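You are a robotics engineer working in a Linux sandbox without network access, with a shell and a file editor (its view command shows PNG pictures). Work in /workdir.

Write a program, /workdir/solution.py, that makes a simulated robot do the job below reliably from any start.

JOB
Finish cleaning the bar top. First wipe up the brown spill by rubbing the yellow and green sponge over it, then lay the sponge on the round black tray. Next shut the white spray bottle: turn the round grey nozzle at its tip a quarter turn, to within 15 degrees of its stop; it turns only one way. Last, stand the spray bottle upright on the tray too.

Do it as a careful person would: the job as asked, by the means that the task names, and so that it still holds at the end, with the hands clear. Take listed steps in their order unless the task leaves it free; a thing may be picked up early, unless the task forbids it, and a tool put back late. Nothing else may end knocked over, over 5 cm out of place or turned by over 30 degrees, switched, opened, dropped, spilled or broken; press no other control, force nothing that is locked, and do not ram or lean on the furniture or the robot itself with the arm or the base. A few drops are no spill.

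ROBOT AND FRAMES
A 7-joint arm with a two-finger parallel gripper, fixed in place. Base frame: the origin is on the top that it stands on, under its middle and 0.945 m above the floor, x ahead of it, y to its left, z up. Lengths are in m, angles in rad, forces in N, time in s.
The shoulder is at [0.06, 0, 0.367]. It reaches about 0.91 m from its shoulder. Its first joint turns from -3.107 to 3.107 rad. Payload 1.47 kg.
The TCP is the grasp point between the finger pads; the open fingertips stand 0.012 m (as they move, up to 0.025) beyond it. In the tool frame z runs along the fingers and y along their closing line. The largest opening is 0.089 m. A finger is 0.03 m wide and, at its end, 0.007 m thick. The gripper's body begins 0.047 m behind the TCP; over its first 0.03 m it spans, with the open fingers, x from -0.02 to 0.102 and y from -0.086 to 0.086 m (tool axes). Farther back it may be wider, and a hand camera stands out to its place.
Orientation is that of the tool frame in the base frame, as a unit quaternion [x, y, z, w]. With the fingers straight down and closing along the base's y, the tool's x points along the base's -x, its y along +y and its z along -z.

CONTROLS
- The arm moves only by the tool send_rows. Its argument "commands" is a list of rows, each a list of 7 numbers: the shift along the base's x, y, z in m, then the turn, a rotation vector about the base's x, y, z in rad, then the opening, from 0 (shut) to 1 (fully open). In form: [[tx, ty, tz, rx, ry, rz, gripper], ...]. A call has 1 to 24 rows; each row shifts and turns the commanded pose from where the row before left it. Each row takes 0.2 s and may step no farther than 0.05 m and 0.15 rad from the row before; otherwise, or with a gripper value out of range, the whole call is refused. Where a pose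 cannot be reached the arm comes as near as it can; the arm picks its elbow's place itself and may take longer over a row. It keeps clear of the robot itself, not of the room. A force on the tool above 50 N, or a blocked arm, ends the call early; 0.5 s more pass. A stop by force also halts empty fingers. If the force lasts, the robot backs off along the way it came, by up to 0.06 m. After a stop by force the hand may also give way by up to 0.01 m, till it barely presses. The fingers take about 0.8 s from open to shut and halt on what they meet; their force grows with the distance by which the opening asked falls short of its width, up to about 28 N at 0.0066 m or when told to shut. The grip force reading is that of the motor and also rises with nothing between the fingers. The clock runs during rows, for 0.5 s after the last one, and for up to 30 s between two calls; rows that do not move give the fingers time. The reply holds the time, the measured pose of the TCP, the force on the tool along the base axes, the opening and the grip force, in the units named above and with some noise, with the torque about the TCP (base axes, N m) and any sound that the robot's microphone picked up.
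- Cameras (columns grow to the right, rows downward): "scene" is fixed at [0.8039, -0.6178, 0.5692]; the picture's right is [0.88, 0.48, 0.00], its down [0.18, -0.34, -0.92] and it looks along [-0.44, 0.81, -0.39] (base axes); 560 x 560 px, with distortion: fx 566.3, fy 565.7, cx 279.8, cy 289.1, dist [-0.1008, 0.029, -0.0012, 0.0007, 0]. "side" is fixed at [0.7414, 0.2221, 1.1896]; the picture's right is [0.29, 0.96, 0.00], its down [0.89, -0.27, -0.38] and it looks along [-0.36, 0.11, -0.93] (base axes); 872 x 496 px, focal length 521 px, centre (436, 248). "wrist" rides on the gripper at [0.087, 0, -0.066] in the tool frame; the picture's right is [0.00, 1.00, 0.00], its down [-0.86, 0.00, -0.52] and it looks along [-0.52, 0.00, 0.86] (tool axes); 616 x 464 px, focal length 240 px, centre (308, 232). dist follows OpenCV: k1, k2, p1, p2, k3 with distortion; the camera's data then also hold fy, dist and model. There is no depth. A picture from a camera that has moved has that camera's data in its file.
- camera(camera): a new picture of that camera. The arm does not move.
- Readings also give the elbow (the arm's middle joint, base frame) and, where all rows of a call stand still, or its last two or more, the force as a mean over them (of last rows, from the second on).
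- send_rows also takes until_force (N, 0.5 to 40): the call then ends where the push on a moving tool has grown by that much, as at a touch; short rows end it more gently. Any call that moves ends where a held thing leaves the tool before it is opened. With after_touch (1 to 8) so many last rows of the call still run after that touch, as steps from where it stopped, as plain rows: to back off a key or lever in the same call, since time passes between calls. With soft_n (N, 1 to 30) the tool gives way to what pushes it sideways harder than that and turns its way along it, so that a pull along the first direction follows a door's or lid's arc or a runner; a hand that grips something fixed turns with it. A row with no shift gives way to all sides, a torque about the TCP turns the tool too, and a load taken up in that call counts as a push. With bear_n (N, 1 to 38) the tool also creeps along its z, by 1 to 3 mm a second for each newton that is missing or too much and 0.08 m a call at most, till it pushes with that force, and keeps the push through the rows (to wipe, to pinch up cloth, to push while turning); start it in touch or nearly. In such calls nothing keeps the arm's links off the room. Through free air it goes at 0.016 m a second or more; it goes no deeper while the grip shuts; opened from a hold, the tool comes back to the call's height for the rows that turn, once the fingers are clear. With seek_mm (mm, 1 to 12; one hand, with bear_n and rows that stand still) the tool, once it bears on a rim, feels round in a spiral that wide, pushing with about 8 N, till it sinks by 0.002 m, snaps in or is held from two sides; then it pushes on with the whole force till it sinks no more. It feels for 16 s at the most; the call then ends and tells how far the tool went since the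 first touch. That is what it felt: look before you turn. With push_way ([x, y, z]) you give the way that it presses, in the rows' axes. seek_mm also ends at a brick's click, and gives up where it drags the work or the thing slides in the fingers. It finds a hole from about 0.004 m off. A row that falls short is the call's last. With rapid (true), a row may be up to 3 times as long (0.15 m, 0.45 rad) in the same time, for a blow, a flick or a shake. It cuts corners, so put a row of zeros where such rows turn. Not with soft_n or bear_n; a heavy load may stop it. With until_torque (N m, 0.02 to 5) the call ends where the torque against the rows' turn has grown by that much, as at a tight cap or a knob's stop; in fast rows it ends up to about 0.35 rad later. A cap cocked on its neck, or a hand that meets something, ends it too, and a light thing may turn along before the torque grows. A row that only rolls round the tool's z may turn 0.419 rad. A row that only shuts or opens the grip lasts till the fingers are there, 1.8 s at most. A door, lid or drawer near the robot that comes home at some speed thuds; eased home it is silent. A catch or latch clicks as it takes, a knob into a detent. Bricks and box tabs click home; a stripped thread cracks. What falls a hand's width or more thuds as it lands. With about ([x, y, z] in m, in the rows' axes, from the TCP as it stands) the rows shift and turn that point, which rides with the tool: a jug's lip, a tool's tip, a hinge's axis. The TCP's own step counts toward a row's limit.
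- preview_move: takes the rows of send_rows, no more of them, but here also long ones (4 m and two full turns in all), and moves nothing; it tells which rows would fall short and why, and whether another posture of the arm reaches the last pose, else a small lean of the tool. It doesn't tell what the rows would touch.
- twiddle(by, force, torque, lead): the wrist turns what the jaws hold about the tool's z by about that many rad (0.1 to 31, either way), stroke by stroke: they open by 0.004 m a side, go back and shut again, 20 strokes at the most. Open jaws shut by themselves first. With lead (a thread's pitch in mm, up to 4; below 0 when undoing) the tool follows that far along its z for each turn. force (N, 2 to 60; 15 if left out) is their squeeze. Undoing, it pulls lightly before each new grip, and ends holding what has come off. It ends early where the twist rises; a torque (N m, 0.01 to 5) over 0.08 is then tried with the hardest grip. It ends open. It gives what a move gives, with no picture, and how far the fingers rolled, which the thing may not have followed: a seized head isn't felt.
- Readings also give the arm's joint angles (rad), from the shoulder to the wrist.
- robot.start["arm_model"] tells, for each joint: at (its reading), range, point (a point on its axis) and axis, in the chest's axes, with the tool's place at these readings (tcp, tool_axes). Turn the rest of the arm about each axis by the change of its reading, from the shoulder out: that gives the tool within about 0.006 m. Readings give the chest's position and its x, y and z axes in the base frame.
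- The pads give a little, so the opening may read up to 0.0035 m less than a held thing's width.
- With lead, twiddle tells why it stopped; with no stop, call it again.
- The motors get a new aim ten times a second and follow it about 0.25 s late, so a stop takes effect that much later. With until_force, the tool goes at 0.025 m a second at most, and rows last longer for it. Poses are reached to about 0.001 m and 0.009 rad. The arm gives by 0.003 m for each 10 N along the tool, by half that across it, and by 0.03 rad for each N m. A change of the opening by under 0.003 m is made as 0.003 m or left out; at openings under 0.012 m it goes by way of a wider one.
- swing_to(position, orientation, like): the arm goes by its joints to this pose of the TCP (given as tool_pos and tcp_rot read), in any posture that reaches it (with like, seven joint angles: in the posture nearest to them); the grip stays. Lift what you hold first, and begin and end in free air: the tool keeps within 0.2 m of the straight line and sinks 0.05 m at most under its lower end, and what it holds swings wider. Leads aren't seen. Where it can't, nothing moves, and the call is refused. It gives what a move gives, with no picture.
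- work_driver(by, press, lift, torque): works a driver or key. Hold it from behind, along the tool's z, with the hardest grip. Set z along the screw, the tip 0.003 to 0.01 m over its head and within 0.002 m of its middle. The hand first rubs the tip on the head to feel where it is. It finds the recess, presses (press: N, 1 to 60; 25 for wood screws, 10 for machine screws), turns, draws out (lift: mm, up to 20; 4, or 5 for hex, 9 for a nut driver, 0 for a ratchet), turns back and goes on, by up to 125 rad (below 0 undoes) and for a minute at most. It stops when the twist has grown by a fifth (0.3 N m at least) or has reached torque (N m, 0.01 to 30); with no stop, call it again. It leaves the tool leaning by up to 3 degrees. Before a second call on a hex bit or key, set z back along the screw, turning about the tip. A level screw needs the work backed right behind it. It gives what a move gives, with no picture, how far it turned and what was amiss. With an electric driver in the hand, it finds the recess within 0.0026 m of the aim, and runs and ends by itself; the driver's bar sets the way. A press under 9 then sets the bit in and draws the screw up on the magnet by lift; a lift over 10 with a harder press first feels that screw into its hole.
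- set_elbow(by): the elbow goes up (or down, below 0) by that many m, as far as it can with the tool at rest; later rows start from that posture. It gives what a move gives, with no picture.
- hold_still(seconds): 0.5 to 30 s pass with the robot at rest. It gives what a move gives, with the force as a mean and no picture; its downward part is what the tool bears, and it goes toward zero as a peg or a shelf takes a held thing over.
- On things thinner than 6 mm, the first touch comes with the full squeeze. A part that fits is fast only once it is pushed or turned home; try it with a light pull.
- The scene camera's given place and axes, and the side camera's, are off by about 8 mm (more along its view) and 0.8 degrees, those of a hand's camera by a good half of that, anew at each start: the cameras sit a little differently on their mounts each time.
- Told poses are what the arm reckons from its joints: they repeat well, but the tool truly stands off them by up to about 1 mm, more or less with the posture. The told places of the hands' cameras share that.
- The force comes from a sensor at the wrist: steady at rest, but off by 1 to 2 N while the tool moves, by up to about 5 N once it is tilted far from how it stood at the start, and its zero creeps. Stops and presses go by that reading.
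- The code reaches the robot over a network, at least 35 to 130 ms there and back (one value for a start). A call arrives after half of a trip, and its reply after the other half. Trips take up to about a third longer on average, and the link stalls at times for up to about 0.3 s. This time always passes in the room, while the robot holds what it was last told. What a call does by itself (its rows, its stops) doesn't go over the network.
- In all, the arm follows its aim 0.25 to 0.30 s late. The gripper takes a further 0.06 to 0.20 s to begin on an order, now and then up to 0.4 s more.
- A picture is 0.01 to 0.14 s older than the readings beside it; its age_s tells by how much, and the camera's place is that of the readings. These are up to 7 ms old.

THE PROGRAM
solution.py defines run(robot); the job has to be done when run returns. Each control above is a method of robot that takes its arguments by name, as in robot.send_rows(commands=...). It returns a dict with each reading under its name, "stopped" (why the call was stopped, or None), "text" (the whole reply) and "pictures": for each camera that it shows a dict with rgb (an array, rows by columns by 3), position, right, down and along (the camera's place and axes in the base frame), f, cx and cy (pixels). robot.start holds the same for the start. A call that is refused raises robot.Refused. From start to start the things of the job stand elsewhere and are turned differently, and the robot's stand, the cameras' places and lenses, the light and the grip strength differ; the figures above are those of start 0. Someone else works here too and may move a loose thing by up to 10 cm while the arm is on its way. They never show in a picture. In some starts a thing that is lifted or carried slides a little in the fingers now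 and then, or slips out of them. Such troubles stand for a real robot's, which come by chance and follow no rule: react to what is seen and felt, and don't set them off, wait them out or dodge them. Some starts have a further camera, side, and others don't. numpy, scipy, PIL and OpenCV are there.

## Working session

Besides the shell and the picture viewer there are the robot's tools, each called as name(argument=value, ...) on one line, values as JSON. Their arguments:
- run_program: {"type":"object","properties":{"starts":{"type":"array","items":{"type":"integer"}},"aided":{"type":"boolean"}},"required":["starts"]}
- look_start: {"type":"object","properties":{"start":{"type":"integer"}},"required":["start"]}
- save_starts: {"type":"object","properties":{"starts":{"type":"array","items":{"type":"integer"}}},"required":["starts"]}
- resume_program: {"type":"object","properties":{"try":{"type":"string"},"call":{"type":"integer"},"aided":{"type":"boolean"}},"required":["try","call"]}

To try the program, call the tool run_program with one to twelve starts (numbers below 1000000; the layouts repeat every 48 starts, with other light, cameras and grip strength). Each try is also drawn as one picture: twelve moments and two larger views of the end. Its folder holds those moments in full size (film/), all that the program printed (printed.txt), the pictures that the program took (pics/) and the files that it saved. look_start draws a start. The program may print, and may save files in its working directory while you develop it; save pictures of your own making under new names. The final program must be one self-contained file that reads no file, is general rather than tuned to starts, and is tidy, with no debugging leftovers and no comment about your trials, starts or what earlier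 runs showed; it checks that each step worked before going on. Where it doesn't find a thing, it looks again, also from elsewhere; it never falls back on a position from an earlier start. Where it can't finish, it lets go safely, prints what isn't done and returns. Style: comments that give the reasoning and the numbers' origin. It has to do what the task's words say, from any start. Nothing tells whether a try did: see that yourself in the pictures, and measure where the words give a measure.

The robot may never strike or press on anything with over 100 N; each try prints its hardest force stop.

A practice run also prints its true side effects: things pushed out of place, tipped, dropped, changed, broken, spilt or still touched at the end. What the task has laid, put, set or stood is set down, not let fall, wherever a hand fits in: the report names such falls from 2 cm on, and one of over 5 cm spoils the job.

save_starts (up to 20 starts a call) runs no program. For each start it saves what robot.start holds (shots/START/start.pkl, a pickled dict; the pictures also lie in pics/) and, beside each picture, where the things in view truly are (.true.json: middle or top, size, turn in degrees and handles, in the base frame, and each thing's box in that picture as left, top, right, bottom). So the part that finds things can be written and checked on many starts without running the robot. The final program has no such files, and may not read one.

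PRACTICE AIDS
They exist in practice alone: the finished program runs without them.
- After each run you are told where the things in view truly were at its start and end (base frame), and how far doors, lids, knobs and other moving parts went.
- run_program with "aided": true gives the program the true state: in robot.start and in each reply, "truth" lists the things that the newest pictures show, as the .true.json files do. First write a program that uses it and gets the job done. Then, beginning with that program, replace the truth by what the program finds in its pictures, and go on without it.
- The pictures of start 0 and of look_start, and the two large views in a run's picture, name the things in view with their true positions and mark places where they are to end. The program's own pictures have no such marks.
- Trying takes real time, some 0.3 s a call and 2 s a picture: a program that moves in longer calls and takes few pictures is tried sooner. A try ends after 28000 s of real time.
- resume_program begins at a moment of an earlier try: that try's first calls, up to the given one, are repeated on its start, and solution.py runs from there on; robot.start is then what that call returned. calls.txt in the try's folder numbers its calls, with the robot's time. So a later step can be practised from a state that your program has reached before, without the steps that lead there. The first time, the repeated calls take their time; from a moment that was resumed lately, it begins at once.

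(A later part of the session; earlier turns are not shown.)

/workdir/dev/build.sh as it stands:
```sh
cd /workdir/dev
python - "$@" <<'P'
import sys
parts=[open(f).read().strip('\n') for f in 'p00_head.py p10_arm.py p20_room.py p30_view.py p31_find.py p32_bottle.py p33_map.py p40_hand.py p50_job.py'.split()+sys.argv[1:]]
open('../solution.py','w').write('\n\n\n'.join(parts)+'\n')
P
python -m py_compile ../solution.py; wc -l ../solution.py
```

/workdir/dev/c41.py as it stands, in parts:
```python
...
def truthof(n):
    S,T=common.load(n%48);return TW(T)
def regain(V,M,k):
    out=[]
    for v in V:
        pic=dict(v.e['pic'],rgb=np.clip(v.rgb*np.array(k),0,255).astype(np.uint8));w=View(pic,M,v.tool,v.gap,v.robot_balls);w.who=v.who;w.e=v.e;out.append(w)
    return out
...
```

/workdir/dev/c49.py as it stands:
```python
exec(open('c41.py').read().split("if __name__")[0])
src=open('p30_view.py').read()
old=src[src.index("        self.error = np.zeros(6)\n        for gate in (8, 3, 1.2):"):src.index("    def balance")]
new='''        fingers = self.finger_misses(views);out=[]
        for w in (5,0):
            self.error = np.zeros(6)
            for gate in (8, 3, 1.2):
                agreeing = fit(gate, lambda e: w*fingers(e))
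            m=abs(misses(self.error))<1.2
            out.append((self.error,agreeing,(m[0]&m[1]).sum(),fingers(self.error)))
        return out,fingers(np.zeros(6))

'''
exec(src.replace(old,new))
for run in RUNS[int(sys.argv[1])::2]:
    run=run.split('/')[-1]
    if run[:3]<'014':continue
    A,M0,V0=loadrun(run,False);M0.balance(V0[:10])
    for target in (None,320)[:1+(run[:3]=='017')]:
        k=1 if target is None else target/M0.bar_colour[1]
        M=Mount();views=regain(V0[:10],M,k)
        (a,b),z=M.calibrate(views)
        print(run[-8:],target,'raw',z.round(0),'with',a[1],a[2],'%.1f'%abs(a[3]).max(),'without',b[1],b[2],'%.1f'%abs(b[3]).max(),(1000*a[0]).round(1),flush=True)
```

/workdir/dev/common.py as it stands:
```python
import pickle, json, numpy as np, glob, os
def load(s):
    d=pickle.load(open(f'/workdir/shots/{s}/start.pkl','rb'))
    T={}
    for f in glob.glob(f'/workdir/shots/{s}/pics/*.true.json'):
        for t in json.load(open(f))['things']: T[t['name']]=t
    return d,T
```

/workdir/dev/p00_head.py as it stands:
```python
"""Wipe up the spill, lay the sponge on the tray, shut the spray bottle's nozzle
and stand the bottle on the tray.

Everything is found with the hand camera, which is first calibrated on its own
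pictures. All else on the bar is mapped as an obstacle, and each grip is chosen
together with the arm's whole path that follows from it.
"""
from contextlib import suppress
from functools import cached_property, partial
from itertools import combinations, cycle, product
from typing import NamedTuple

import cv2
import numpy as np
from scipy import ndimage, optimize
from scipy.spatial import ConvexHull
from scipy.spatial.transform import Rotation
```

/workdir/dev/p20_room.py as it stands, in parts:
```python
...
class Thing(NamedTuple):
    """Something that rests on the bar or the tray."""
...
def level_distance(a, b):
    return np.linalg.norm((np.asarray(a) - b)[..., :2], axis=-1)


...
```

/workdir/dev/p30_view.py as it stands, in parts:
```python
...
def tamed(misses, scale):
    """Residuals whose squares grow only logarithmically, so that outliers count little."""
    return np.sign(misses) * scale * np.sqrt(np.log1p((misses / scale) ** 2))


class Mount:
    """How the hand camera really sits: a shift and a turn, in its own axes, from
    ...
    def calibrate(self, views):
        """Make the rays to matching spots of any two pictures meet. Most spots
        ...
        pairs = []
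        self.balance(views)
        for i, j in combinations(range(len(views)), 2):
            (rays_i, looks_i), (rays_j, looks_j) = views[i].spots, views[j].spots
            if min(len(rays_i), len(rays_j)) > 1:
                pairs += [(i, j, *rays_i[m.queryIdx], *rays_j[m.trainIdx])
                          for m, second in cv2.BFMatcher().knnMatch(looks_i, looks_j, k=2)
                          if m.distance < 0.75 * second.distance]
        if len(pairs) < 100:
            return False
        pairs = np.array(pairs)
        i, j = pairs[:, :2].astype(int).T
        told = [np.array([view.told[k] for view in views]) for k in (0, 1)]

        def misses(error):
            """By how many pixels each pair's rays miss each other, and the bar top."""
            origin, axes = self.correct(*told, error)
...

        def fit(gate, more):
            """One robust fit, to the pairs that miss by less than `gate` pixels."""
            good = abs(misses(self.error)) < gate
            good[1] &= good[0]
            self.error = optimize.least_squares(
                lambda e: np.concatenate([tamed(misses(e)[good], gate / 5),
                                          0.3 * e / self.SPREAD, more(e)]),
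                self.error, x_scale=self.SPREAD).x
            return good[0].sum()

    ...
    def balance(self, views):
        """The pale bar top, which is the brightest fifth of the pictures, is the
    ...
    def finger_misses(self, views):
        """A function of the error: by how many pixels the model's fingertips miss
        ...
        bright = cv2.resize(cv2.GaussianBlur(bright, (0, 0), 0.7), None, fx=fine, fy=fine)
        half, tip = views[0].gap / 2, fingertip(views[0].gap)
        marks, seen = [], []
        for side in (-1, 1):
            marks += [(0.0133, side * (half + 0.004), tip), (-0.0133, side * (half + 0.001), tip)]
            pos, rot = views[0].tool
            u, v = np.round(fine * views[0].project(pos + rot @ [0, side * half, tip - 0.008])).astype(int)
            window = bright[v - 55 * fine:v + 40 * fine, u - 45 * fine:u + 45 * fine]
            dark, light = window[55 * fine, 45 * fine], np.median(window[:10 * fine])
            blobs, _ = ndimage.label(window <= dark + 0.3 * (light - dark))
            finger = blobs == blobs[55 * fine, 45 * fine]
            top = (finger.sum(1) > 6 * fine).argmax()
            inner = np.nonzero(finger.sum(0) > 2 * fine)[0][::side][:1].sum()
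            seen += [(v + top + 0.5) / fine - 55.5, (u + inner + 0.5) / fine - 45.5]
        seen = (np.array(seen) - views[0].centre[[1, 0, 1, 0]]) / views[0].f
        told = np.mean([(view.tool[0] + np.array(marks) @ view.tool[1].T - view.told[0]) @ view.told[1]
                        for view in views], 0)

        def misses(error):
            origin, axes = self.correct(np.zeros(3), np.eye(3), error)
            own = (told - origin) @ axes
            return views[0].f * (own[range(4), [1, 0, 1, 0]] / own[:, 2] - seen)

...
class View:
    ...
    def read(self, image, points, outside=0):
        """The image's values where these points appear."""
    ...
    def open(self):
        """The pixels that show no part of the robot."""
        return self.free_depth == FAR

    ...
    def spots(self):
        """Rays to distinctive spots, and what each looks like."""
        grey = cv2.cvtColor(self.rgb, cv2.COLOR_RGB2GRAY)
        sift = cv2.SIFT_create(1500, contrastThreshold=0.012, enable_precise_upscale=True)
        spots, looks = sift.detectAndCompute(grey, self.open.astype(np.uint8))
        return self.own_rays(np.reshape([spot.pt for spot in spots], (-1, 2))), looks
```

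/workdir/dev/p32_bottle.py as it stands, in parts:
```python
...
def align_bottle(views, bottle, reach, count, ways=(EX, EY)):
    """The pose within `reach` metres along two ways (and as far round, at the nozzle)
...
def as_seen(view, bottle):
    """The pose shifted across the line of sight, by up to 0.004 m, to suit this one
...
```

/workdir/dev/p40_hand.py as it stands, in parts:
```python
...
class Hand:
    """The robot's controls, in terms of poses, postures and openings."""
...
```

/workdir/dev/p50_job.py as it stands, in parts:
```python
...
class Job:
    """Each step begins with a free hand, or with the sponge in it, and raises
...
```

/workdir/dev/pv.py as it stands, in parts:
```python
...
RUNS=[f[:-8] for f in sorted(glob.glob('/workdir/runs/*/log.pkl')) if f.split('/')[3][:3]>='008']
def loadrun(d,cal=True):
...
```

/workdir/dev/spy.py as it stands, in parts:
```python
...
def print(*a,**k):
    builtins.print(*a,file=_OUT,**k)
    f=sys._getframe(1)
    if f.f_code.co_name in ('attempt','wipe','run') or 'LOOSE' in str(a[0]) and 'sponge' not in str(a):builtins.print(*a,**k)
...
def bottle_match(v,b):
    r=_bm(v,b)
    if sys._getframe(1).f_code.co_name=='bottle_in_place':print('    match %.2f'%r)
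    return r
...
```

View /workdir/dev/v.png

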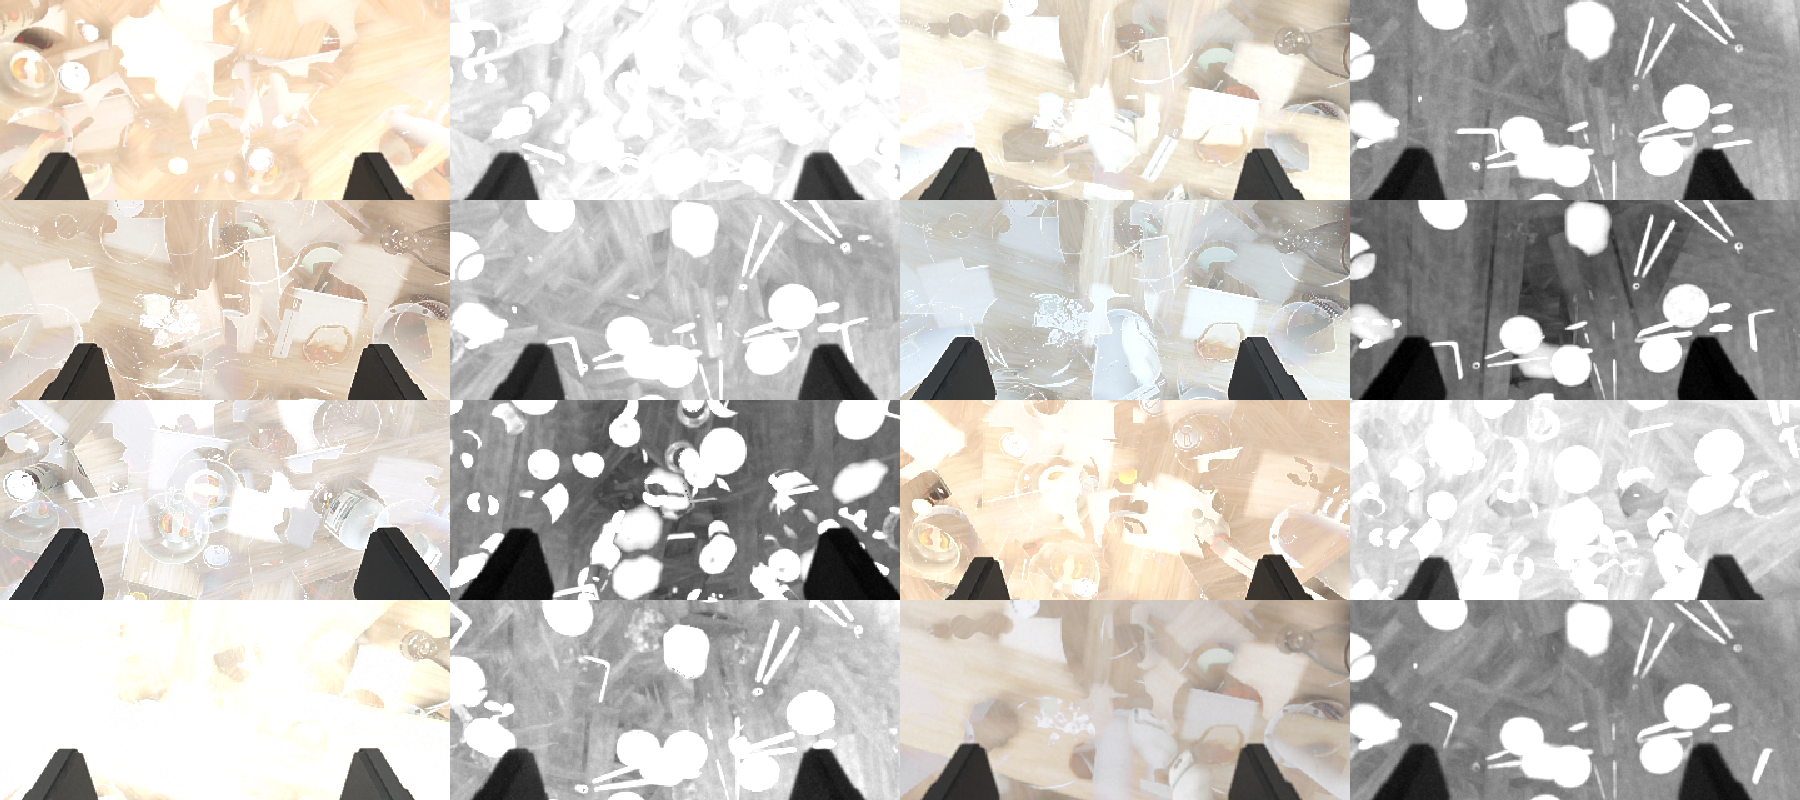

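```bash
cd /workdir/dev; python - <<'E'
s=open('p30_view.py').read()
old='''            dark, light = window[55 * fine, 45 * fine], np.median(window[:10 * fine])
            blobs, _ = ndimage.label(window <= dark + 0.3 * (light - dark))
            finger = blobs == blobs[55 * fine, 45 * fine]
'''
new='''            dark, light = np.percentile(window, 10), np.median(window[:10 * fine])
            blobs, _ = ndimage.label(window <= dark + 0.3 * (light - dark))
            finger = blobs == 1 + np.bincount(blobs.ravel())[1:].argmax()
'''
assert old in s
open('p30_view.py','w').write(s.replace(old,new))
s=open('c49.py').read()
s=s[:s.index('for run in RUNS')]+'''
def quality(M,V,err,W):
    M.error=err
    k=[i for i,v in enumerate(V) if v.who.startswith('look_from<study') or v.who.startswith('bottle_in')][:6]
    vs=[V[i] for i in k]
    if not vs:return ''
    b=Thing(W.b,W.by)
    for reach,count in ((.006,13),(.002,9),(.0008,9)):b,_=align_bottle(vs,b,reach,count)
    sh=[1000*np.linalg.norm(as_seen(v,b).place-b.place) for v in vs]
    return 'm%.2f sh%.1f off%.1f'%(bottle_match(vs,b),np.mean(sh),1000*level_distance(b.place,W.b))
for run in RUNS[int(sys.argv[1])::2]:
    run=run.split('/')[-1]
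    if run[:3]<'014':continue
    A,M0,V0=loadrun(run,False);W=truthof(int(run.split('start')[1]))
    M=Mount();V=regain(V0,M,1)
    (a,b),z=M.calibrate(V[:10])
    print(run[-8:],'raw',z.round(0),'with',a[1],a[2],'%.1f'%abs(a[3]).max(),quality(M,V,a[0],W),'without',b[1],b[2],'%.1f'%abs(b[3]).max(),quality(M,V,b[0],W),flush=True)
'''
open('c49.py','w').write(s)
E
OMP_NUM_THREADS=1 python c49.py 0 > o0.txt 2>&1 & OMP_NUM_THREADS=1 python c49.py 1 > o1.txt 2>&1; wait; cat o0.txt o1.txt | tr -s ' '
```

```text
start110 raw [ -6. -15. -4. -3.] with 1027 849 0.1 m0.72 sh0.7 off0.2 without 1035 815 4.6 m0.70 sh0.9 off1.1
start148 raw [-11. 13. -11. -3.] with 2226 1554 0.3 m0.71 sh0.4 off0.2 without 2225 1481 8.5 m0.60 sh1.6 off1.6
start201 raw [-1. 1. -1. 7.] with 1504 1186 0.2 m0.70 sh0.2 off0.0 without 1520 1130 6.8 m0.66 sh0.9 off1.4
start203 raw [-4. -1. -4. 5.] with 1846 1453 0.2 m0.73 sh0.6 off0.5 without 1852 1443 3.1 m0.72 sh0.6 off0.7
start208 raw [-8. 10. -8. 4.] with 1317 999 0.2 m0.73 sh0.3 off0.2 without 1330 976 5.4 m0.71 sh1.1 off0.5
start211 raw [-5. 7. -4. 7.] with 1127 865 0.1 m0.69 sh0.3 off0.6 without 1132 809 8.3 m0.55 sh2.2 off3.0
start214 raw [ 2. -5. 4. 2.] with 587 446 0.1 m0.73 sh0.4 off0.0 without 629 355 6.7 m0.72 sh0.8 off2.3
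start216 raw [ 5. -1. 6. -8.] with 1433 1119 0.2 without 1425 1098 8.2 
start219 raw [ 4. 11. 5. 15.] with 1154 940 0.1 m0.68 sh0.2 off1.0 without 1162 762 10.0 m0.43 sh3.9 off1.9
start221 raw [-5. -7. -4. -6.] with 3026 2568 0.5 m0.73 sh0.5 off0.5 without 3072 2374 8.7 m0.66 sh1.4 off3.2
start223 raw [-4. -5. -5. -9.] with 2240 1738 0.3 m0.78 sh0.3 off0.0 without 2280 1548 6.6 m0.71 sh1.2 off1.6
start216 raw [ 5. -1. 6. -8.] with 1470 1126 0.2 m0.66 sh0.3 off0.0 without 1468 1042 16.0 m0.40 sh3.2 off6.3
start226 raw [ 2. -8. 1. 9.] with 2726 2085 0.5 m0.75 sh0.6 off1.0 without 2715 2040 3.6 m0.74 sh0.9 off1.7
_start25 raw [-8. 8. -8. -2.] with 2821 2253 0.4 m0.75 sh0.5 off1.5 without 2829 2229 4.4 m0.73 sh0.8 off2.0
start113 raw [ 1. -6. 2. -7.] with 1039 849 0.1 m0.75 sh0.2 off0.3 without 1033 829 6.6 m0.72 sh1.0 off1.6
start200 raw [ 2. -13. 3. 2.] with 892 705 0.1 m0.71 sh0.5 off0.8 without 928 702 5.9 m0.66 sh1.1 off1.0
start202 raw [-2. -9. -2. -1.] with 2516 2068 0.3 m0.72 sh0.6 off0.7 without 2501 2022 7.1 m0.60 sh1.9 off1.0
start205 raw [ 1. 11. 2. 7.] with 2378 1820 0.3 m0.76 sh0.5 off0.8 without 2373 1765 8.5 m0.69 sh1.6 off1.4
start212 raw [-2. 5. -3. 1.] with 501 315 0.0 m0.69 sh0.4 off1.0 without 501 317 3.1 m0.66 sh1.3 off1.5
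start213 raw [ 8. 2. 6. -4.] with 2299 1925 0.3 m0.75 sh0.3 off0.9 without 2328 1713 14.6 m0.59 sh1.7 off6.0
start215 raw [ 12. 3. 12. -14.] with 2449 1857 0.2 m0.72 sh0.6 off2.0 without 2444 1803 15.0 m0.47 sh2.7 off5.5
start217 raw [4. 2. 5. 7.] with 2530 2003 0.4 m0.80 sh0.2 off1.0 without 2546 1906 6.3 m0.75 sh1.1 off0.0
start220 raw [ 3. -11. 3. 1.] with 1358 1059 0.3 m0.72 sh0.5 off0.7 without 1408 958 4.5 m0.69 sh1.0 off2.1
start222 raw [-15. -3. -13. -5.] with 2452 1905 0.5 m0.73 sh0.3 off0.5 without 2417 1766 6.9 m0.61 sh1.5 off3.3
tart1010 raw [ -8. 6. -10. 4.] with 359 256 0.1 m0.75 sh0.6 off1.0 without 387 253 10.4 m0.74 sh1.0 off3.5
start225 raw [-7. -2. -6. 2.] with 502 356 0.1 m0.72 sh0.6 off0.5 without 513 354 5.5 m0.69 sh1.1 off2.5
start227 raw [ 5. -2. 5. 10.] with 1173 883 0.3 m0.71 sh0.9 off1.4 without 1174 875 4.8 m0.71 sh0.9 off1.8
```

```bash
cd /workdir/dev; python - <<'E'
s=open('p30_view.py').read()
old=s[s.index("        def fit(gate, more):"):s.index("    def balance")]
new='''        # From afar a shift looks much like a turn; the near fingertips tell them apart,
        # provided that they are found side by side, about where they are told to be.
        self.error = np.zeros(6)
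        fingers = self.finger_misses(views)
        off = fingers(self.error)
        weight = 5 * (abs(off).max() < 30 and abs(off[0] - off[2]) < 6)
        for gate in (8, 3, 1.2):                 # pairs that miss by more pixels are left out
            good = abs(misses(self.error)) < gate
            good[1] &= good[0]
            self.error = optimize.least_squares(
                lambda e: np.concatenate([tamed(misses(e)[good], gate / 5),
                                          0.3 * e / self.SPREAD, weight * fingers(e)]),
                self.error, x_scale=self.SPREAD).x
        return good[0].sum() > 60 and (abs(self.error) < 5 * self.SPREAD).all()

'''
s=s.replace(old,new).replace("if len(pairs) < 100:","if len(pairs) < 60:")
old="        grey = cv2.cvtColor(self.rgb, cv2.COLOR_RGB2GRAY)\n"
new="        grey = cv2.convertScaleAbs(cv2.cvtColor(self.rgb, cv2.COLOR_RGB2GRAY),\n                                   alpha=max(1, 210 / self.mount.bar_colour[1]))\n"
assert old in s
s=s.replace(old,new)
open('p30_view.py','w').write(s)
s=open('c49.py').read()
open('c51.py','w').write('''exec(open('c41.py').read().split("if __name__")[0])\n'''+s[s.index('def quality'):s.index('for run in RUNS')]+'''
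for run in RUNS[int(sys.argv[1])::2]:
    run=run.split('/')[-1]
    if run[:3]<'015':continue
    A,M0,V0=loadrun(run,False);W=truthof(int(run.split('start')[1]));M0.balance(V0[:10]);out=run[-8:]
    for t in (None,110):
        M=Mount();V=regain(V0,M,1 if t is None else t/M0.bar_colour[1]);ok=M.calibrate(V[:10])
        if t is None:np.save('/workdir/runs/'+run+'/mount.npy',M.error)
        out+=' | %s %s'%(ok,quality(M,V,M.error,W))
    print(out,flush=True)
''')
E
OMP_NUM_THREADS=1 python c51.py 0 > o0.txt 2>&1 & OMP_NUM_THREADS=1 python c51.py 1 > o1.txt 2>&1; wait; cat o0.txt o1.txt | tr -s ' '
```

```text
start201 | True m0.70 sh0.1 off0.0 | True m0.70 sh0.1 off0.0
start203 | True m0.73 sh0.6 off0.5 | True m0.72 sh0.5 off0.3
start208 | True m0.73 sh0.3 off0.2 | True m0.73 sh0.2 off0.0
start211 | True m0.69 sh0.3 off0.6 | True m0.69 sh0.3 off0.6
start214 | True m0.73 sh0.4 off0.0 | True m0.73 sh0.5 off0.0
start216 | True | True 
start219 | True m0.68 sh0.2 off1.0 | True m0.68 sh0.2 off1.0
start221 | True m0.73 sh0.5 off0.5 | True m0.73 sh0.5 off0.5
start223 | True m0.78 sh0.4 off0.0 | True m0.78 sh0.3 off0.0
start216 | True m0.66 sh0.3 off0.0 | True m0.64 sh0.5 off0.3
start226 | True m0.75 sh0.6 off1.0 | True m0.73 sh0.6 off1.0
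_start25 | True m0.75 sh0.5 off1.5 | True m0.73 sh0.6 off2.0
start200 | True m0.71 sh0.5 off0.8 | True m0.71 sh0.3 off0.8
start202 | True m0.72 sh0.6 off0.7 | True m0.71 sh0.6 off0.7
start205 | True m0.75 sh0.8 off0.5 | True m0.75 sh0.8 off0.5
start212 | True m0.69 sh0.5 off1.0 | True m0.69 sh0.5 off1.0
start213 | True m0.75 sh0.3 off0.9 | True m0.75 sh0.3 off0.9
start215 | True m0.72 sh0.6 off2.0 | True m0.73 sh0.5 off2.0
start217 | True m0.80 sh0.2 off1.0 | True m0.80 sh0.2 off1.0
start220 | True m0.72 sh0.6 off0.7 | True m0.72 sh0.6 off0.7
start222 | True m0.72 sh0.3 off0.5 | True m0.72 sh0.3 off0.5
tart1010 | True m0.75 sh0.5 off1.0 | True m0.75 sh0.6 off1.0
start225 | True m0.72 sh0.5 off0.5 | True m0.72 sh0.6 off0.5
start227 | True m0.71 sh0.9 off1.4 | True m0.71 sh0.9 off1.4
```

```bash
cd /workdir/dev; cat > mkfault.py <<'E'
import common,sys,json
plan=eval(sys.argv[1]);T={}
for n,f in plan.items():
    S,_=common.load(n);T['%.3f %.3f %.3f'%tuple(S['tool_pos'])]=f
assert len(T)==len(plan)
open('fault.py','w').write('PLAN=%r\n'%T+'''
FAULTS=[]
def _due(name):
    for f in FAULTS:
        if f[0]==name:FAULTS.remove(f);builtins.print('FAULT',f);print('FAULT',f);return f
def _shift(t,f):return t._replace(place=t.place+np.array([f[1],f[2],0]),yaw=t.yaw+f[3])
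def _hook(method,name,attr):
    g=getattr(Job,method)
    def h(s,*a,**k):
        f=_due(name)
        if f:setattr(s.room,attr,_shift(getattr(s.room,attr),f))
        return g(s,*a,**k)
    h.__name__=method;setattr(Job,method,h)
_hook('wipe','sponge','sponge');_hook('turn_nozzle','nozzle','bottle');_hook('lay_sponge','tray','tray');_hook('shut_nozzle','early','bottle')
_bw=Job.bottle_ways
def _b(s):
    f=_due('neck')
    if f:s.room.bottle=_shift(s.room.bottle,f)
    f=_due('tray2')
    if f:s.room.tray=_shift(s.room.tray,f);s.room.sponge=_shift(s.room.sponge,f)
    return _bw(s)
Job.bottle_ways=_b
_send=Hand.send
def _s(s,steps,**o):
    fr=sys._getframe(1);names=[]
    while fr is not None:names.append(fr.f_code.co_name);fr=fr.f_back
    j=JOB[0];name=None
    if j.holds=='sponge' and len(steps)>5:
        if 'carry_sponge' in names:name='drop_lay' if 'lay_sponge' in names else 'drop_carry'
        elif 'bear_n' in o:name='drop_wipe'
    if j.holds=='bottle' and len(steps)>12 and 'let_go' not in names:name='drop_bottle'
    f=name and _due(name)
    if not f:return _send(s,steps,**o)
    k=max(1,int(f[1]*len(steps)));_send(s,steps[:k],**o);keep=s.opening
    s.opening=f[2];_send(s,np.zeros((2,6)))
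    if len(f)>3:_send(s,[np.r_[f[3],0,0,0]]*2)
    if name=='drop_wipe':
        _send(s,[[0,0,.02,0,0,0]]*2+list(steps[k:k+6]));k+=6
    s.opening=keep;_send(s,np.zeros((2,6)))
    if name=='drop_wipe':_send(s,[[0,0,-.02,0,0,0]]*2)
    return _send(s,steps[k:],**o)
Hand.send=_s
_run2=run
def run(robot):
    FAULTS[:]=PLAN['%.3f %.3f %.3f'%tuple(robot.start['tool_pos'])]
    _run2(robot)
''')
E
python - <<'E'
import common,numpy as np
for n in range(1000,1020):
    S,T=common.load(n);print(n,n%48,[T[k]['centre'][:2] for k in ('sponge','spray bottle','round tray') if k in T],T.get('spray bottle',{}).get('yaw'))
E
```

```text
1000 40 [[0.554, 0.598], [0.31, 0.303], [0.636, 0.212]] -89.0
1001 41 [[0.642, 0.588], [0.22, 0.24], [0.566, 0.142]] 6.0
1002 42 [[0.631, 0.615], [0.234, 0.34], [0.636, 0.212]] 16.0
1003 43 [[0.574, 0.618], [0.197, 0.225], [0.636, 0.212]] -89.0
1004 44 [[0.62, 0.605], [0.295, 0.178], [0.636, 0.212]] -15.0
1005 45 [[0.529, 0.542], [0.316, 0.318], [0.636, 0.212]] -80.0
1006 46 [[0.562, 0.528], [0.263, 0.153], [0.636, 0.212]] 3.0
1007 47 [[0.544, 0.622], [0.261, 0.363], [0.636, 0.212]] -11.0
1008 0 [[0.609, 0.528], [0.312, 0.315], [0.636, 0.212]] -13.0
1009 1 [[0.503, 0.632], [0.274, 0.244], [0.636, 0.212]] 21.0
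1010 2 [[0.587, 0.629], [0.204, 0.181], [0.636, 0.212]] -4.0
1011 3 [[0.807, 0.02], [0.346, 0.069], [0.5, -0.3]] -54.0
1012 4 [[0.279, -0.135], [0.599, -0.644], [0.636, -0.212]] -18.0
1013 5 [[0.274, 0.052], [0.812, -0.036], [0.6, 0.3]] 104.0
1014 6 [[0.702, 0.548], [0.233, 0.163], [0.636, 0.212]] 0.0
1015 7 [[0.192, -0.11], [0.622, -0.634], [0.636, -0.212]] -6.0
1016 8 [[0.604, 0.663], [0.24, 0.142], [0.636, 0.212]] -65.0
1017 9 [[0.182, -0.067], [0.601, -0.545], [0.566, -0.141]] 72.0
1018 10 [[0.579, 0.583], [0.277, 0.205], [0.566, 0.142]] 25.0
1019 11 [[0.505, 0.584], [0.266, 0.198], [0.601, 0.177]] -2.0
```

```bash
cd /workdir/dev; python mkfault.py "{1000:[('sponge',-.06,.03,.5),('drop_carry',.5,.085),('early',-.05,.07,.4)], 1001:[('tray',-.06,.07,0),('nozzle',.02,.05,.3),('drop_wipe',.3,.085)], 1002:[('drop_lay',.55,.085),('neck',.04,-.04,.3)], 1013:[('drop_bottle',.3,.06),('drop_lay',.3,.085)], 1017:[('tray2',.05,.06,0),('nozzle',-.008,.008,0)], 1011:[('drop_bottle',.7,.045),('neck',-.012,.005,0)]}"; sh build.sh spy.py fault.py
```

```text
2105 ../solution.py
```

run_program(starts=[1000,1001,1002,1013,1017,1011], aided=true)

```text
start 1000: the program ran to its end; ended at 345 s after 222 calls; force stops 0; side effects: none; picture: runs/020_start1000/film.png
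truly, at the start (base frame, m): sponge middle [0.554, 0.598, 0.016]; round tray middle [0.636, 0.212, 0.012], turned -135.0 degrees; spray bottle nozzle middle [0.31, 0.352, 0.259], turned to 90.0 degrees (shut 0.0, open 90.0); spray bottle middle [0.31, 0.303, 0.135], turned -89.0 degrees; spray bottle trigger middle [0.31, 0.34, 0.225], turned to -0.0 degrees (shut 0.0, open 20.0); plain tall glass middle [0.484, -0.039, 0.113], turned -135.0 degrees; coaster middle [0.403, 0.113, 0.003], turned -127.0 degrees; sugar dish middle [0.293, -0.011, 0.014], turned -135.0 degrees; ice cube middle [0.44, -0.166, 0.07], turned -102.0 degrees; ice cube middle [0.399, -0.172, 0.07], turned -127.0 degrees
truly, at the end (base frame, m): sponge middle [0.67, 0.147, 0.02]; round tray middle [0.636, 0.212, 0.012], turned -135.0 degrees; spray bottle nozzle middle [0.559, 0.293, 0.263], turned to 0.0 degrees (shut 0.0, open 90.0); spray bottle middle [0.559, 0.244, 0.139], turned -90.0 degrees; spray bottle trigger middle [0.559, 0.281, 0.229], turned to -0.0 degrees (shut 0.0, open 20.0); twist-off cap middle [0.912, 0.368, 0.226], turned -105.0 degrees; scored flap middle [0.786, 0.363, 0.095], turned to 0.0 degrees (shut 0.0, open 80.0); ring pull middle [0.795, 0.383, 0.097], turned to -0.0 degrees (shut 0.0, open 85.0); ice cube middle [0.796, 0.02, 0.194], turned -137.0 degrees; ice cube middle [0.786, -0.01, 0.221], turned -128.0 degrees; ice cube middle [0.773, 0.001, 0.194], turned -141.0 degrees; ice cube middle [0.801, -0.013, 0.195], turned -141.0 degrees; lemon-lime soda can middle [0.792, 0.375, 0.05], turned -115.0 degrees; pour spout middle [1.031, 0.267, 0.301], turned -111.0 degrees; peach bellini bottle middle [0.912, 0.368, 0.113], turned -105.0 degrees
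truly, parts that move: spray bottle nozzle turns from 0 (shut) to 90 (open) degrees: 90 at the start, -0 to 90 on the way, 0 at the end; spray bottle trigger turns from 0 (shut) to 20 (open) degrees: -0 at the start, -0 to -0 on the way, -0 at the end; ring pull turns from 0 (shut) to 85 (open) degrees: -0 at the start, -0 to -0 on the way, -0 at the end; scored flap turns from 0 (shut) to 80 (open) degrees: 0 at the start, 0 to 0 on the way, 0 at the end; top bar drawer unit drawer slides from 0 (shut) to 475 (open) mm: 0 at the start, 0 to 0 on the way, 0 at the end
FAULT ('sponge', -0.06, 0.03, 0.5)
FAULT ('drop_carry', 0.5, 0.085)
wipe: the sponge slipped out
FAULT ('early', -0.05, 0.07, 0.4)
The spill is wiped up, the nozzle is shut, and sponge and bottle are on the tray.
END rss 503 peak 532

start 1001: the program ran to its end; ended at 398 s after 245 calls; force stops 0; side effects: none; picture: runs/020_start1001/film.png
truly, at the start (base frame, m): sponge middle [0.642, 0.588, 0.016]; round tray middle [0.566, 0.142, 0.012], turned -135.0 degrees; spray bottle nozzle middle [0.171, 0.235, 0.259], turned to 90.0 degrees (shut 0.0, open 90.0); spray bottle middle [0.22, 0.24, 0.135], turned 6.0 degrees; spray bottle trigger middle [0.183, 0.236, 0.225], turned to -0.0 degrees (shut 0.0, open 20.0)
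truly, at the end (base frame, m): sponge middle [0.581, 0.199, 0.02]; round tray middle [0.566, 0.142, 0.012], turned -135.0 degrees; spray bottle nozzle middle [0.449, 0.084, 0.263], turned to 0.0 degrees (shut 0.0, open 90.0); spray bottle middle [0.498, 0.091, 0.139], turned 8.0 degrees; spray bottle trigger middle [0.462, 0.086, 0.229], turned to -0.0 degrees (shut 0.0, open 20.0); ice cube middle [0.715, -0.081, 0.221], turned -128.0 degrees; ice cube middle [0.702, -0.07, 0.194], turned -141.0 degrees; ice cube middle [0.725, -0.051, 0.194], turned -137.0 degrees
truly, parts that move: spray bottle nozzle turns from 0 (shut) to 90 (open) degrees: 90 at the start, 0 to 90 on the way, 0 at the end; spray bottle trigger turns from 0 (shut) to 20 (open) degrees: -0 at the start, -0 to -0 on the way, -0 at the end; scored flap turns from 0 (shut) to 80 (open) degrees: 0 at the start, 0 to 0 on the way, 0 at the end; ring pull turns from 0 (shut) to 85 (open) degrees: -0 at the start, -0 to -0 on the way, -0 at the end; top bar drawer unit drawer slides from 0 (shut) to 475 (open) mm: 0 at the start, 0 to 0 on the way, 0 at the end; second bar drawer unit drawer slides from 0 (shut) to 475 (open) mm: 0 at the start, 0 to 0 on the way, 0 at the end
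FAULT ('drop_wipe', 0.3, 0.085)
wipe: the sponge slipped out
FAULT ('tray', -0.06, 0.07, 0)
FAULT ('nozzle', 0.02, 0.05, 0.3)
The spill is wiped up, the nozzle is shut, and sponge and bottle are on the tray.
END rss 504 peak 534

start 1002: the program ran to its end; ended at 408 s after 259 calls; force stops 1, the hardest at 76 N; side effects: none; picture: runs/020_start1002/film.png
truly, at the start (base frame, m): sponge middle [0.631, 0.615, 0.016]; round tray middle [0.636, 0.212, 0.012], turned -135.0 degrees; spray bottle nozzle middle [0.186, 0.327, 0.259], turned to 90.0 degrees (shut 0.0, open 90.0); spray bottle middle [0.234, 0.34, 0.135], turned 16.0 degrees; spray bottle trigger middle [0.198, 0.33, 0.225], turned to -0.0 degrees (shut 0.0, open 20.0)
truly, at the end (base frame, m): sponge middle [0.709, 0.187, 0.02]; round tray middle [0.636, 0.212, 0.012], turned -135.0 degrees; spray bottle nozzle middle [0.566, 0.32, 0.263], turned to 0.2 degrees (shut 0.0, open 90.0); spray bottle middle [0.581, 0.273, 0.139], turned -72.0 degrees; ice cube middle [0.786, -0.01, 0.221], turned -128.0 degrees; ice cube middle [0.773, 0.001, 0.194], turned -141.0 degrees; ice cube middle [0.796, 0.02, 0.194], turned -137.0 degrees; plain tall glass middle [0.484, -0.039, 0.113], turned -135.0 degrees; sugar-rimmed glass middle [0.79, 0.004, 0.113], turned -135.0 degrees; coaster middle [0.403, 0.113, 0.003], turned -127.0 degrees; ice cube middle [0.44, -0.166, 0.07], turned -102.0 degrees; ice cube middle [0.464, -0.194, 0.067], turned -141.0 degrees
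truly, parts that move: spray bottle nozzle turns from 0 (shut) to 90 (open) degrees: 90 at the start, 0.2 to 90 on the way, 0.2 at the end; spray bottle trigger turns from 0 (shut) to 20 (open) degrees: -0 at the start, -0 to -0 on the way, -0 at the end; ring pull turns from 0 (shut) to 85 (open) degrees: -0 at the start, -0 to -0 on the way, -0 at the end; scored flap turns from 0 (shut) to 80 (open) degrees: 0 at the start, 0 to 0 on the way, 0 at the end
FAULT ('drop_lay', 0.55, 0.085)
lay_sponge: the sponge slipped out
FAULT ('neck', 0.04, -0.04, 0.3)
stand_bottle: a swing ended early: the force on the tool passed its limit at 76 N (the readings are from after the stop); the commanded pose is now the measured one
      TRUTH LOOSE spray bottle [0.594, 0.28, 0.14] -> [0.582, 0.273, 0.139] 0
The spill is wiped up, the nozzle is shut, and sponge and bottle are on the tray.
END rss 520 peak 562

start 1013: the program ran to its end; ended at 698 s after 452 calls; force stops 0; side effects: spray tipped; bar tray was pushed out of place; coaster was pushed out of place; spray was dropped, not set down; picture: runs/020_start1013/film.png
truly, at the start (base frame, m): sponge middle [0.274, 0.052, 0.016]; round tray middle [0.6, 0.3, 0.012], turned 0.0 degrees; spray bottle nozzle middle [0.824, -0.084, 0.259], turned to 90.0 degrees (shut 0.0, open 90.0); spray bottle middle [0.812, -0.036, 0.135], turned 104.0 degrees; twist-off cap middle [0.295, 0.385, 0.226], turned 30.0 degrees; ring pull middle [0.367, 0.292, 0.097], turned to -0.0 degrees (shut 0.0, open 85.0); scored flap middle [0.388, 0.3, 0.095], turned to 0.0 degrees (shut 0.0, open 80.0); lemon-lime soda can middle [0.375, 0.295, 0.05], turned 20.0 degrees; pour spout middle [0.282, 0.54, 0.301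], turned 24.0 degrees
truly, at the end (base frame, m): sponge middle [0.489, 0.445, 0.02]; round tray middle [0.527, 0.39, 0.012], turned 2.0 degrees; spray bottle nozzle middle [0.932, 0.273, 0.024], turned to 1.7 degrees (shut 0.0, open 90.0); spray bottle middle [0.812, 0.214, 0.027], turned 138.0 degrees; pour spout middle [0.282, 0.54, 0.301], turned 24.0 degrees; pour spout middle [0.18, 0.49, 0.307], turned 24.0 degrees; twist-off cap middle [0.295, 0.385, 0.226], turned 30.0 degrees; ice cube middle [0.651, 0.563, 0.221], turned 6.0 degrees; ice cube middle [0.624, 0.549, 0.193], turned -2.0 degrees; peach vodka bottle middle [0.282, 0.54, 0.143], turned 24.0 degrees
truly, parts that move: spray bottle nozzle turns from 0 (shut) to 90 (open) degrees: 90 at the start, 0.2 to 90 on the way, 1.7 at the end; ring pull turns from 0 (shut) to 85 (open) degrees: -0 at the start, -0 to -0 on the way, -0 at the end; scored flap turns from 0 (shut) to 80 (open) degrees: 0 at the start, 0 to 0 on the way, 0 at the end; spray bottle trigger turns from 0 (shut) to 20 (open) degrees: -0 at the start, -0 to -0 on the way, -0 at the end; top bar drawer unit drawer slides from 0 (shut) to 475 (open) mm: 0 at the start, 0 to 0 on the way, 0 at the end; second bar drawer unit drawer slides from 0 (shut) to 475 (open) mm: 0 at the start, 0 to 0 on the way, 0 at the end
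FAULT ('drop_lay', 0.3, 0.085)
lay_sponge: the sponge slipped out
FAULT ('drop_bottle', 0.3, 0.06)
      TRUTH LOOSE round tray [0.6, 0.3, 0.012] -> [0.534, 0.386, 0.012] 0
      TRUTH LOOSE lemon-lime soda can [0.375, 0.295, 0.05] -> [0.357, 0.29, 0.05] 0
stand_bottle: the bottle's weight is not on the hand
      TRUTH LOOSE spray bottle [0.696, 0.256, 0.14] -> [0.686, 0.268, 0.141] 18
      TRUTH LOOSE spray bottle [0.688, 0.263, 0.141] -> [0.685, 0.271, 0.141] 19
      TRUTH LOOSE spray bottle [0.685, 0.271, 0.141] -> [0.665, 0.254, 0.143] 18
      TRUTH LOOSE spray bottle [0.664, 0.254, 0.143] -> [0.635, 0.223, 0.14] 26
      TRUTH LOOSE spray bottle [0.635, 0.223, 0.14] -> [0.571, 0.14, 0.246] 24
      TRUTH LOOSE spray bottle [0.571, 0.14, 0.246] -> [0.505, 0.083, 0.266] 17
      TRUTH LOOSE spray bottle [0.505, 0.083, 0.266] -> [0.536, 0.094, 0.215] 17
stand_bottle: swing_to was refused: it found no way there; nothing moved
      TRUTH LOOSE spray bottle [0.536, 0.094, 0.215] -> [0.561, 0.1, 0.209] 12
      TRUTH LOOSE spray bottle [0.559, 0.104, 0.208] -> [0.812, 0.213, 0.027] 93
      TRUTH LOOSE plain tall glass [0.885, 0.37, 0.113] -> [0.889, 0.376, 0.113] 0
      TRUTH LOOSE coaster [0.835, 0.205, 0.003] -> [0.901, 0.153, 0.006] 4
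stand_bottle: the bottle is not to be seen
stand_bottle: the bottle is not to be seen
stand_bottle: the bottle is not to be seen
Not done: standing the bottle on the tray; making sure that sponge and bottle are on the tray
END rss 539 peak 593

start 1017: the program ran to its end; ended at 359 s after 221 calls; force stops 0; side effects: none; picture: runs/020_start1017/film.png
truly, at the start (base frame, m): sponge middle [0.182, -0.067, 0.016]; round tray middle [0.566, -0.141, 0.012], turned -45.0 degrees; spray bottle nozzle middle [0.586, -0.592, 0.259], turned to 90.0 degrees (shut 0.0, open 90.0); spray bottle middle [0.601, -0.545, 0.135], turned 72.0 degrees
truly, at the end (base frame, m): sponge middle [0.536, -0.038, 0.02]; round tray middle [0.566, -0.141, 0.012], turned -45.0 degrees; spray bottle nozzle middle [0.649, -0.183, 0.263], turned to 1.8 degrees (shut 0.0, open 90.0); spray bottle middle [0.618, -0.144, 0.139], turned 129.0 degrees; pour spout middle [0.511, 0.253, 0.301], turned -21.0 degrees; twist-off cap middle [0.41, 0.134, 0.226], turned -15.0 degrees; pour spout middle [0.403, 0.29, 0.307], turned -21.0 degrees; ice cube middle [0.758, 0.018, 0.194], turned -47.0 degrees; scored flap middle [0.415, 0.008, 0.095], turned to 0.0 degrees (shut 0.0, open 80.0); ring pull middle [0.395, 0.018, 0.097], turned to -0.0 degrees (shut 0.0, open 85.0); spray bottle trigger middle [0.641, -0.173, 0.229], turned to -0.0 degrees (shut 0.0, open 20.0); ice cube middle [0.788, 0.008, 0.221], turned -38.0 degrees; peach bellini bottle middle [0.41, 0.134, 0.113], turned -15.0 degrees; ice cube middle [0.777, -0.005, 0.194], turned -51.0 degrees; peach vodka bottle middle [0.511, 0.253, 0.143], turned -21.0 degrees; ice cube middle [0.791, 0.023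, 0.195], turned -51.0 degrees
truly, parts that move: spray bottle nozzle turns from 0 (shut) to 90 (open) degrees: 90 at the start, 1.8 to 90 on the way, 1.8 at the end; spray bottle trigger turns from 0 (shut) to 20 (open) degrees: -0 at the start, -0 to -0 on the way, -0 at the end; scored flap turns from 0 (shut) to 80 (open) degrees: 0 at the start, 0 to 0 on the way, 0 at the end; ring pull turns from 0 (shut) to 85 (open) degrees: -0 at the start, -0 to -0 on the way, -0 at the end; top bar drawer unit drawer slides from 0 (shut) to 475 (open) mm: 0 at the start, 0 to 0 on the way, 0 at the end; second bar drawer unit drawer slides from 0 (shut) to 475 (open) mm: 0 at the start, 0 to 0 on the way, 0 at the end
FAULT ('nozzle', -0.008, 0.008, 0)
FAULT ('tray2', 0.05, 0.06, 0)
      TRUTH LOOSE spray bottle [0.621, -0.146, 0.153] -> [0.623, -0.147, 0.142] 6
      TRUTH LOOSE spray bottle [0.622, -0.146, 0.143] -> [0.623, -0.152, 0.141] 4
      TRUTH LOOSE spray bottle [0.623, -0.152, 0.141] -> [0.618, -0.144, 0.139] 0
The spill is wiped up, the nozzle is shut, and sponge and bottle are on the tray.
END rss 451 peak 480

start 1011: the program ran to its end; ended at 445 s after 290 calls; force stops 0; side effects: none; picture: runs/020_start1011/film.png
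truly, at the start (base frame, m): sponge middle [0.807, 0.02, 0.016]; round tray middle [0.5, -0.3, 0.012], turned -180.0 degrees; spray bottle nozzle middle [0.317, 0.109, 0.259], turned to 90.0 degrees (shut 0.0, open 90.0); spray bottle middle [0.346, 0.069, 0.135], turned -54.0 degrees; spray bottle trigger middle [0.324, 0.099, 0.225], turned to -0.0 degrees (shut 0.0, open 20.0)
truly, at the end (base frame, m): sponge middle [0.527, -0.367, 0.02]; round tray middle [0.5, -0.3, 0.012], turned -180.0 degrees; spray bottle nozzle middle [0.399, -0.223, 0.263], turned to 0.0 degrees (shut 0.0, open 90.0); spray bottle middle [0.426, -0.264, 0.139], turned -56.0 degrees; spray bottle trigger middle [0.406, -0.234, 0.229], turned to -0.0 degrees (shut 0.0, open 20.0); ice cube middle [0.449, -0.563, 0.221], turned -173.0 degrees; ice cube middle [0.447, -0.546, 0.194], turned 174.0 degrees; ice cube middle [0.476, -0.549, 0.194], turned 178.0 degrees; ice cube middle [0.457, -0.576, 0.195], turned 174.0 degrees
truly, parts that move: spray bottle nozzle turns from 0 (shut) to 90 (open) degrees: 90 at the start, -0 to 90 on the way, 0 at the end; spray bottle trigger turns from 0 (shut) to 20 (open) degrees: -0 at the start, -0 to -0 on the way, -0 at the end; scored flap turns from 0 (shut) to 80 (open) degrees: 0 at the start, 0 to 0 on the way, 0 at the end; ring pull turns from 0 (shut) to 85 (open) degrees: -0 at the start, -0 to -0 on the way, -0 at the end; second bar drawer unit drawer slides from 0 (shut) to 475 (open) mm: 0 at the start, 0 to 0 on the way, 0 at the end
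FAULT ('neck', -0.012, 0.005, 0)
stand_bottle: the bottle has been moved
FAULT ('drop_bottle', 0.7, 0.045)
stand_bottle: the bottle's weight is not on the hand
The spill is wiped up, the nozzle is shut, and sponge and bottle are on the tray.
END rss 526 peak 569
```

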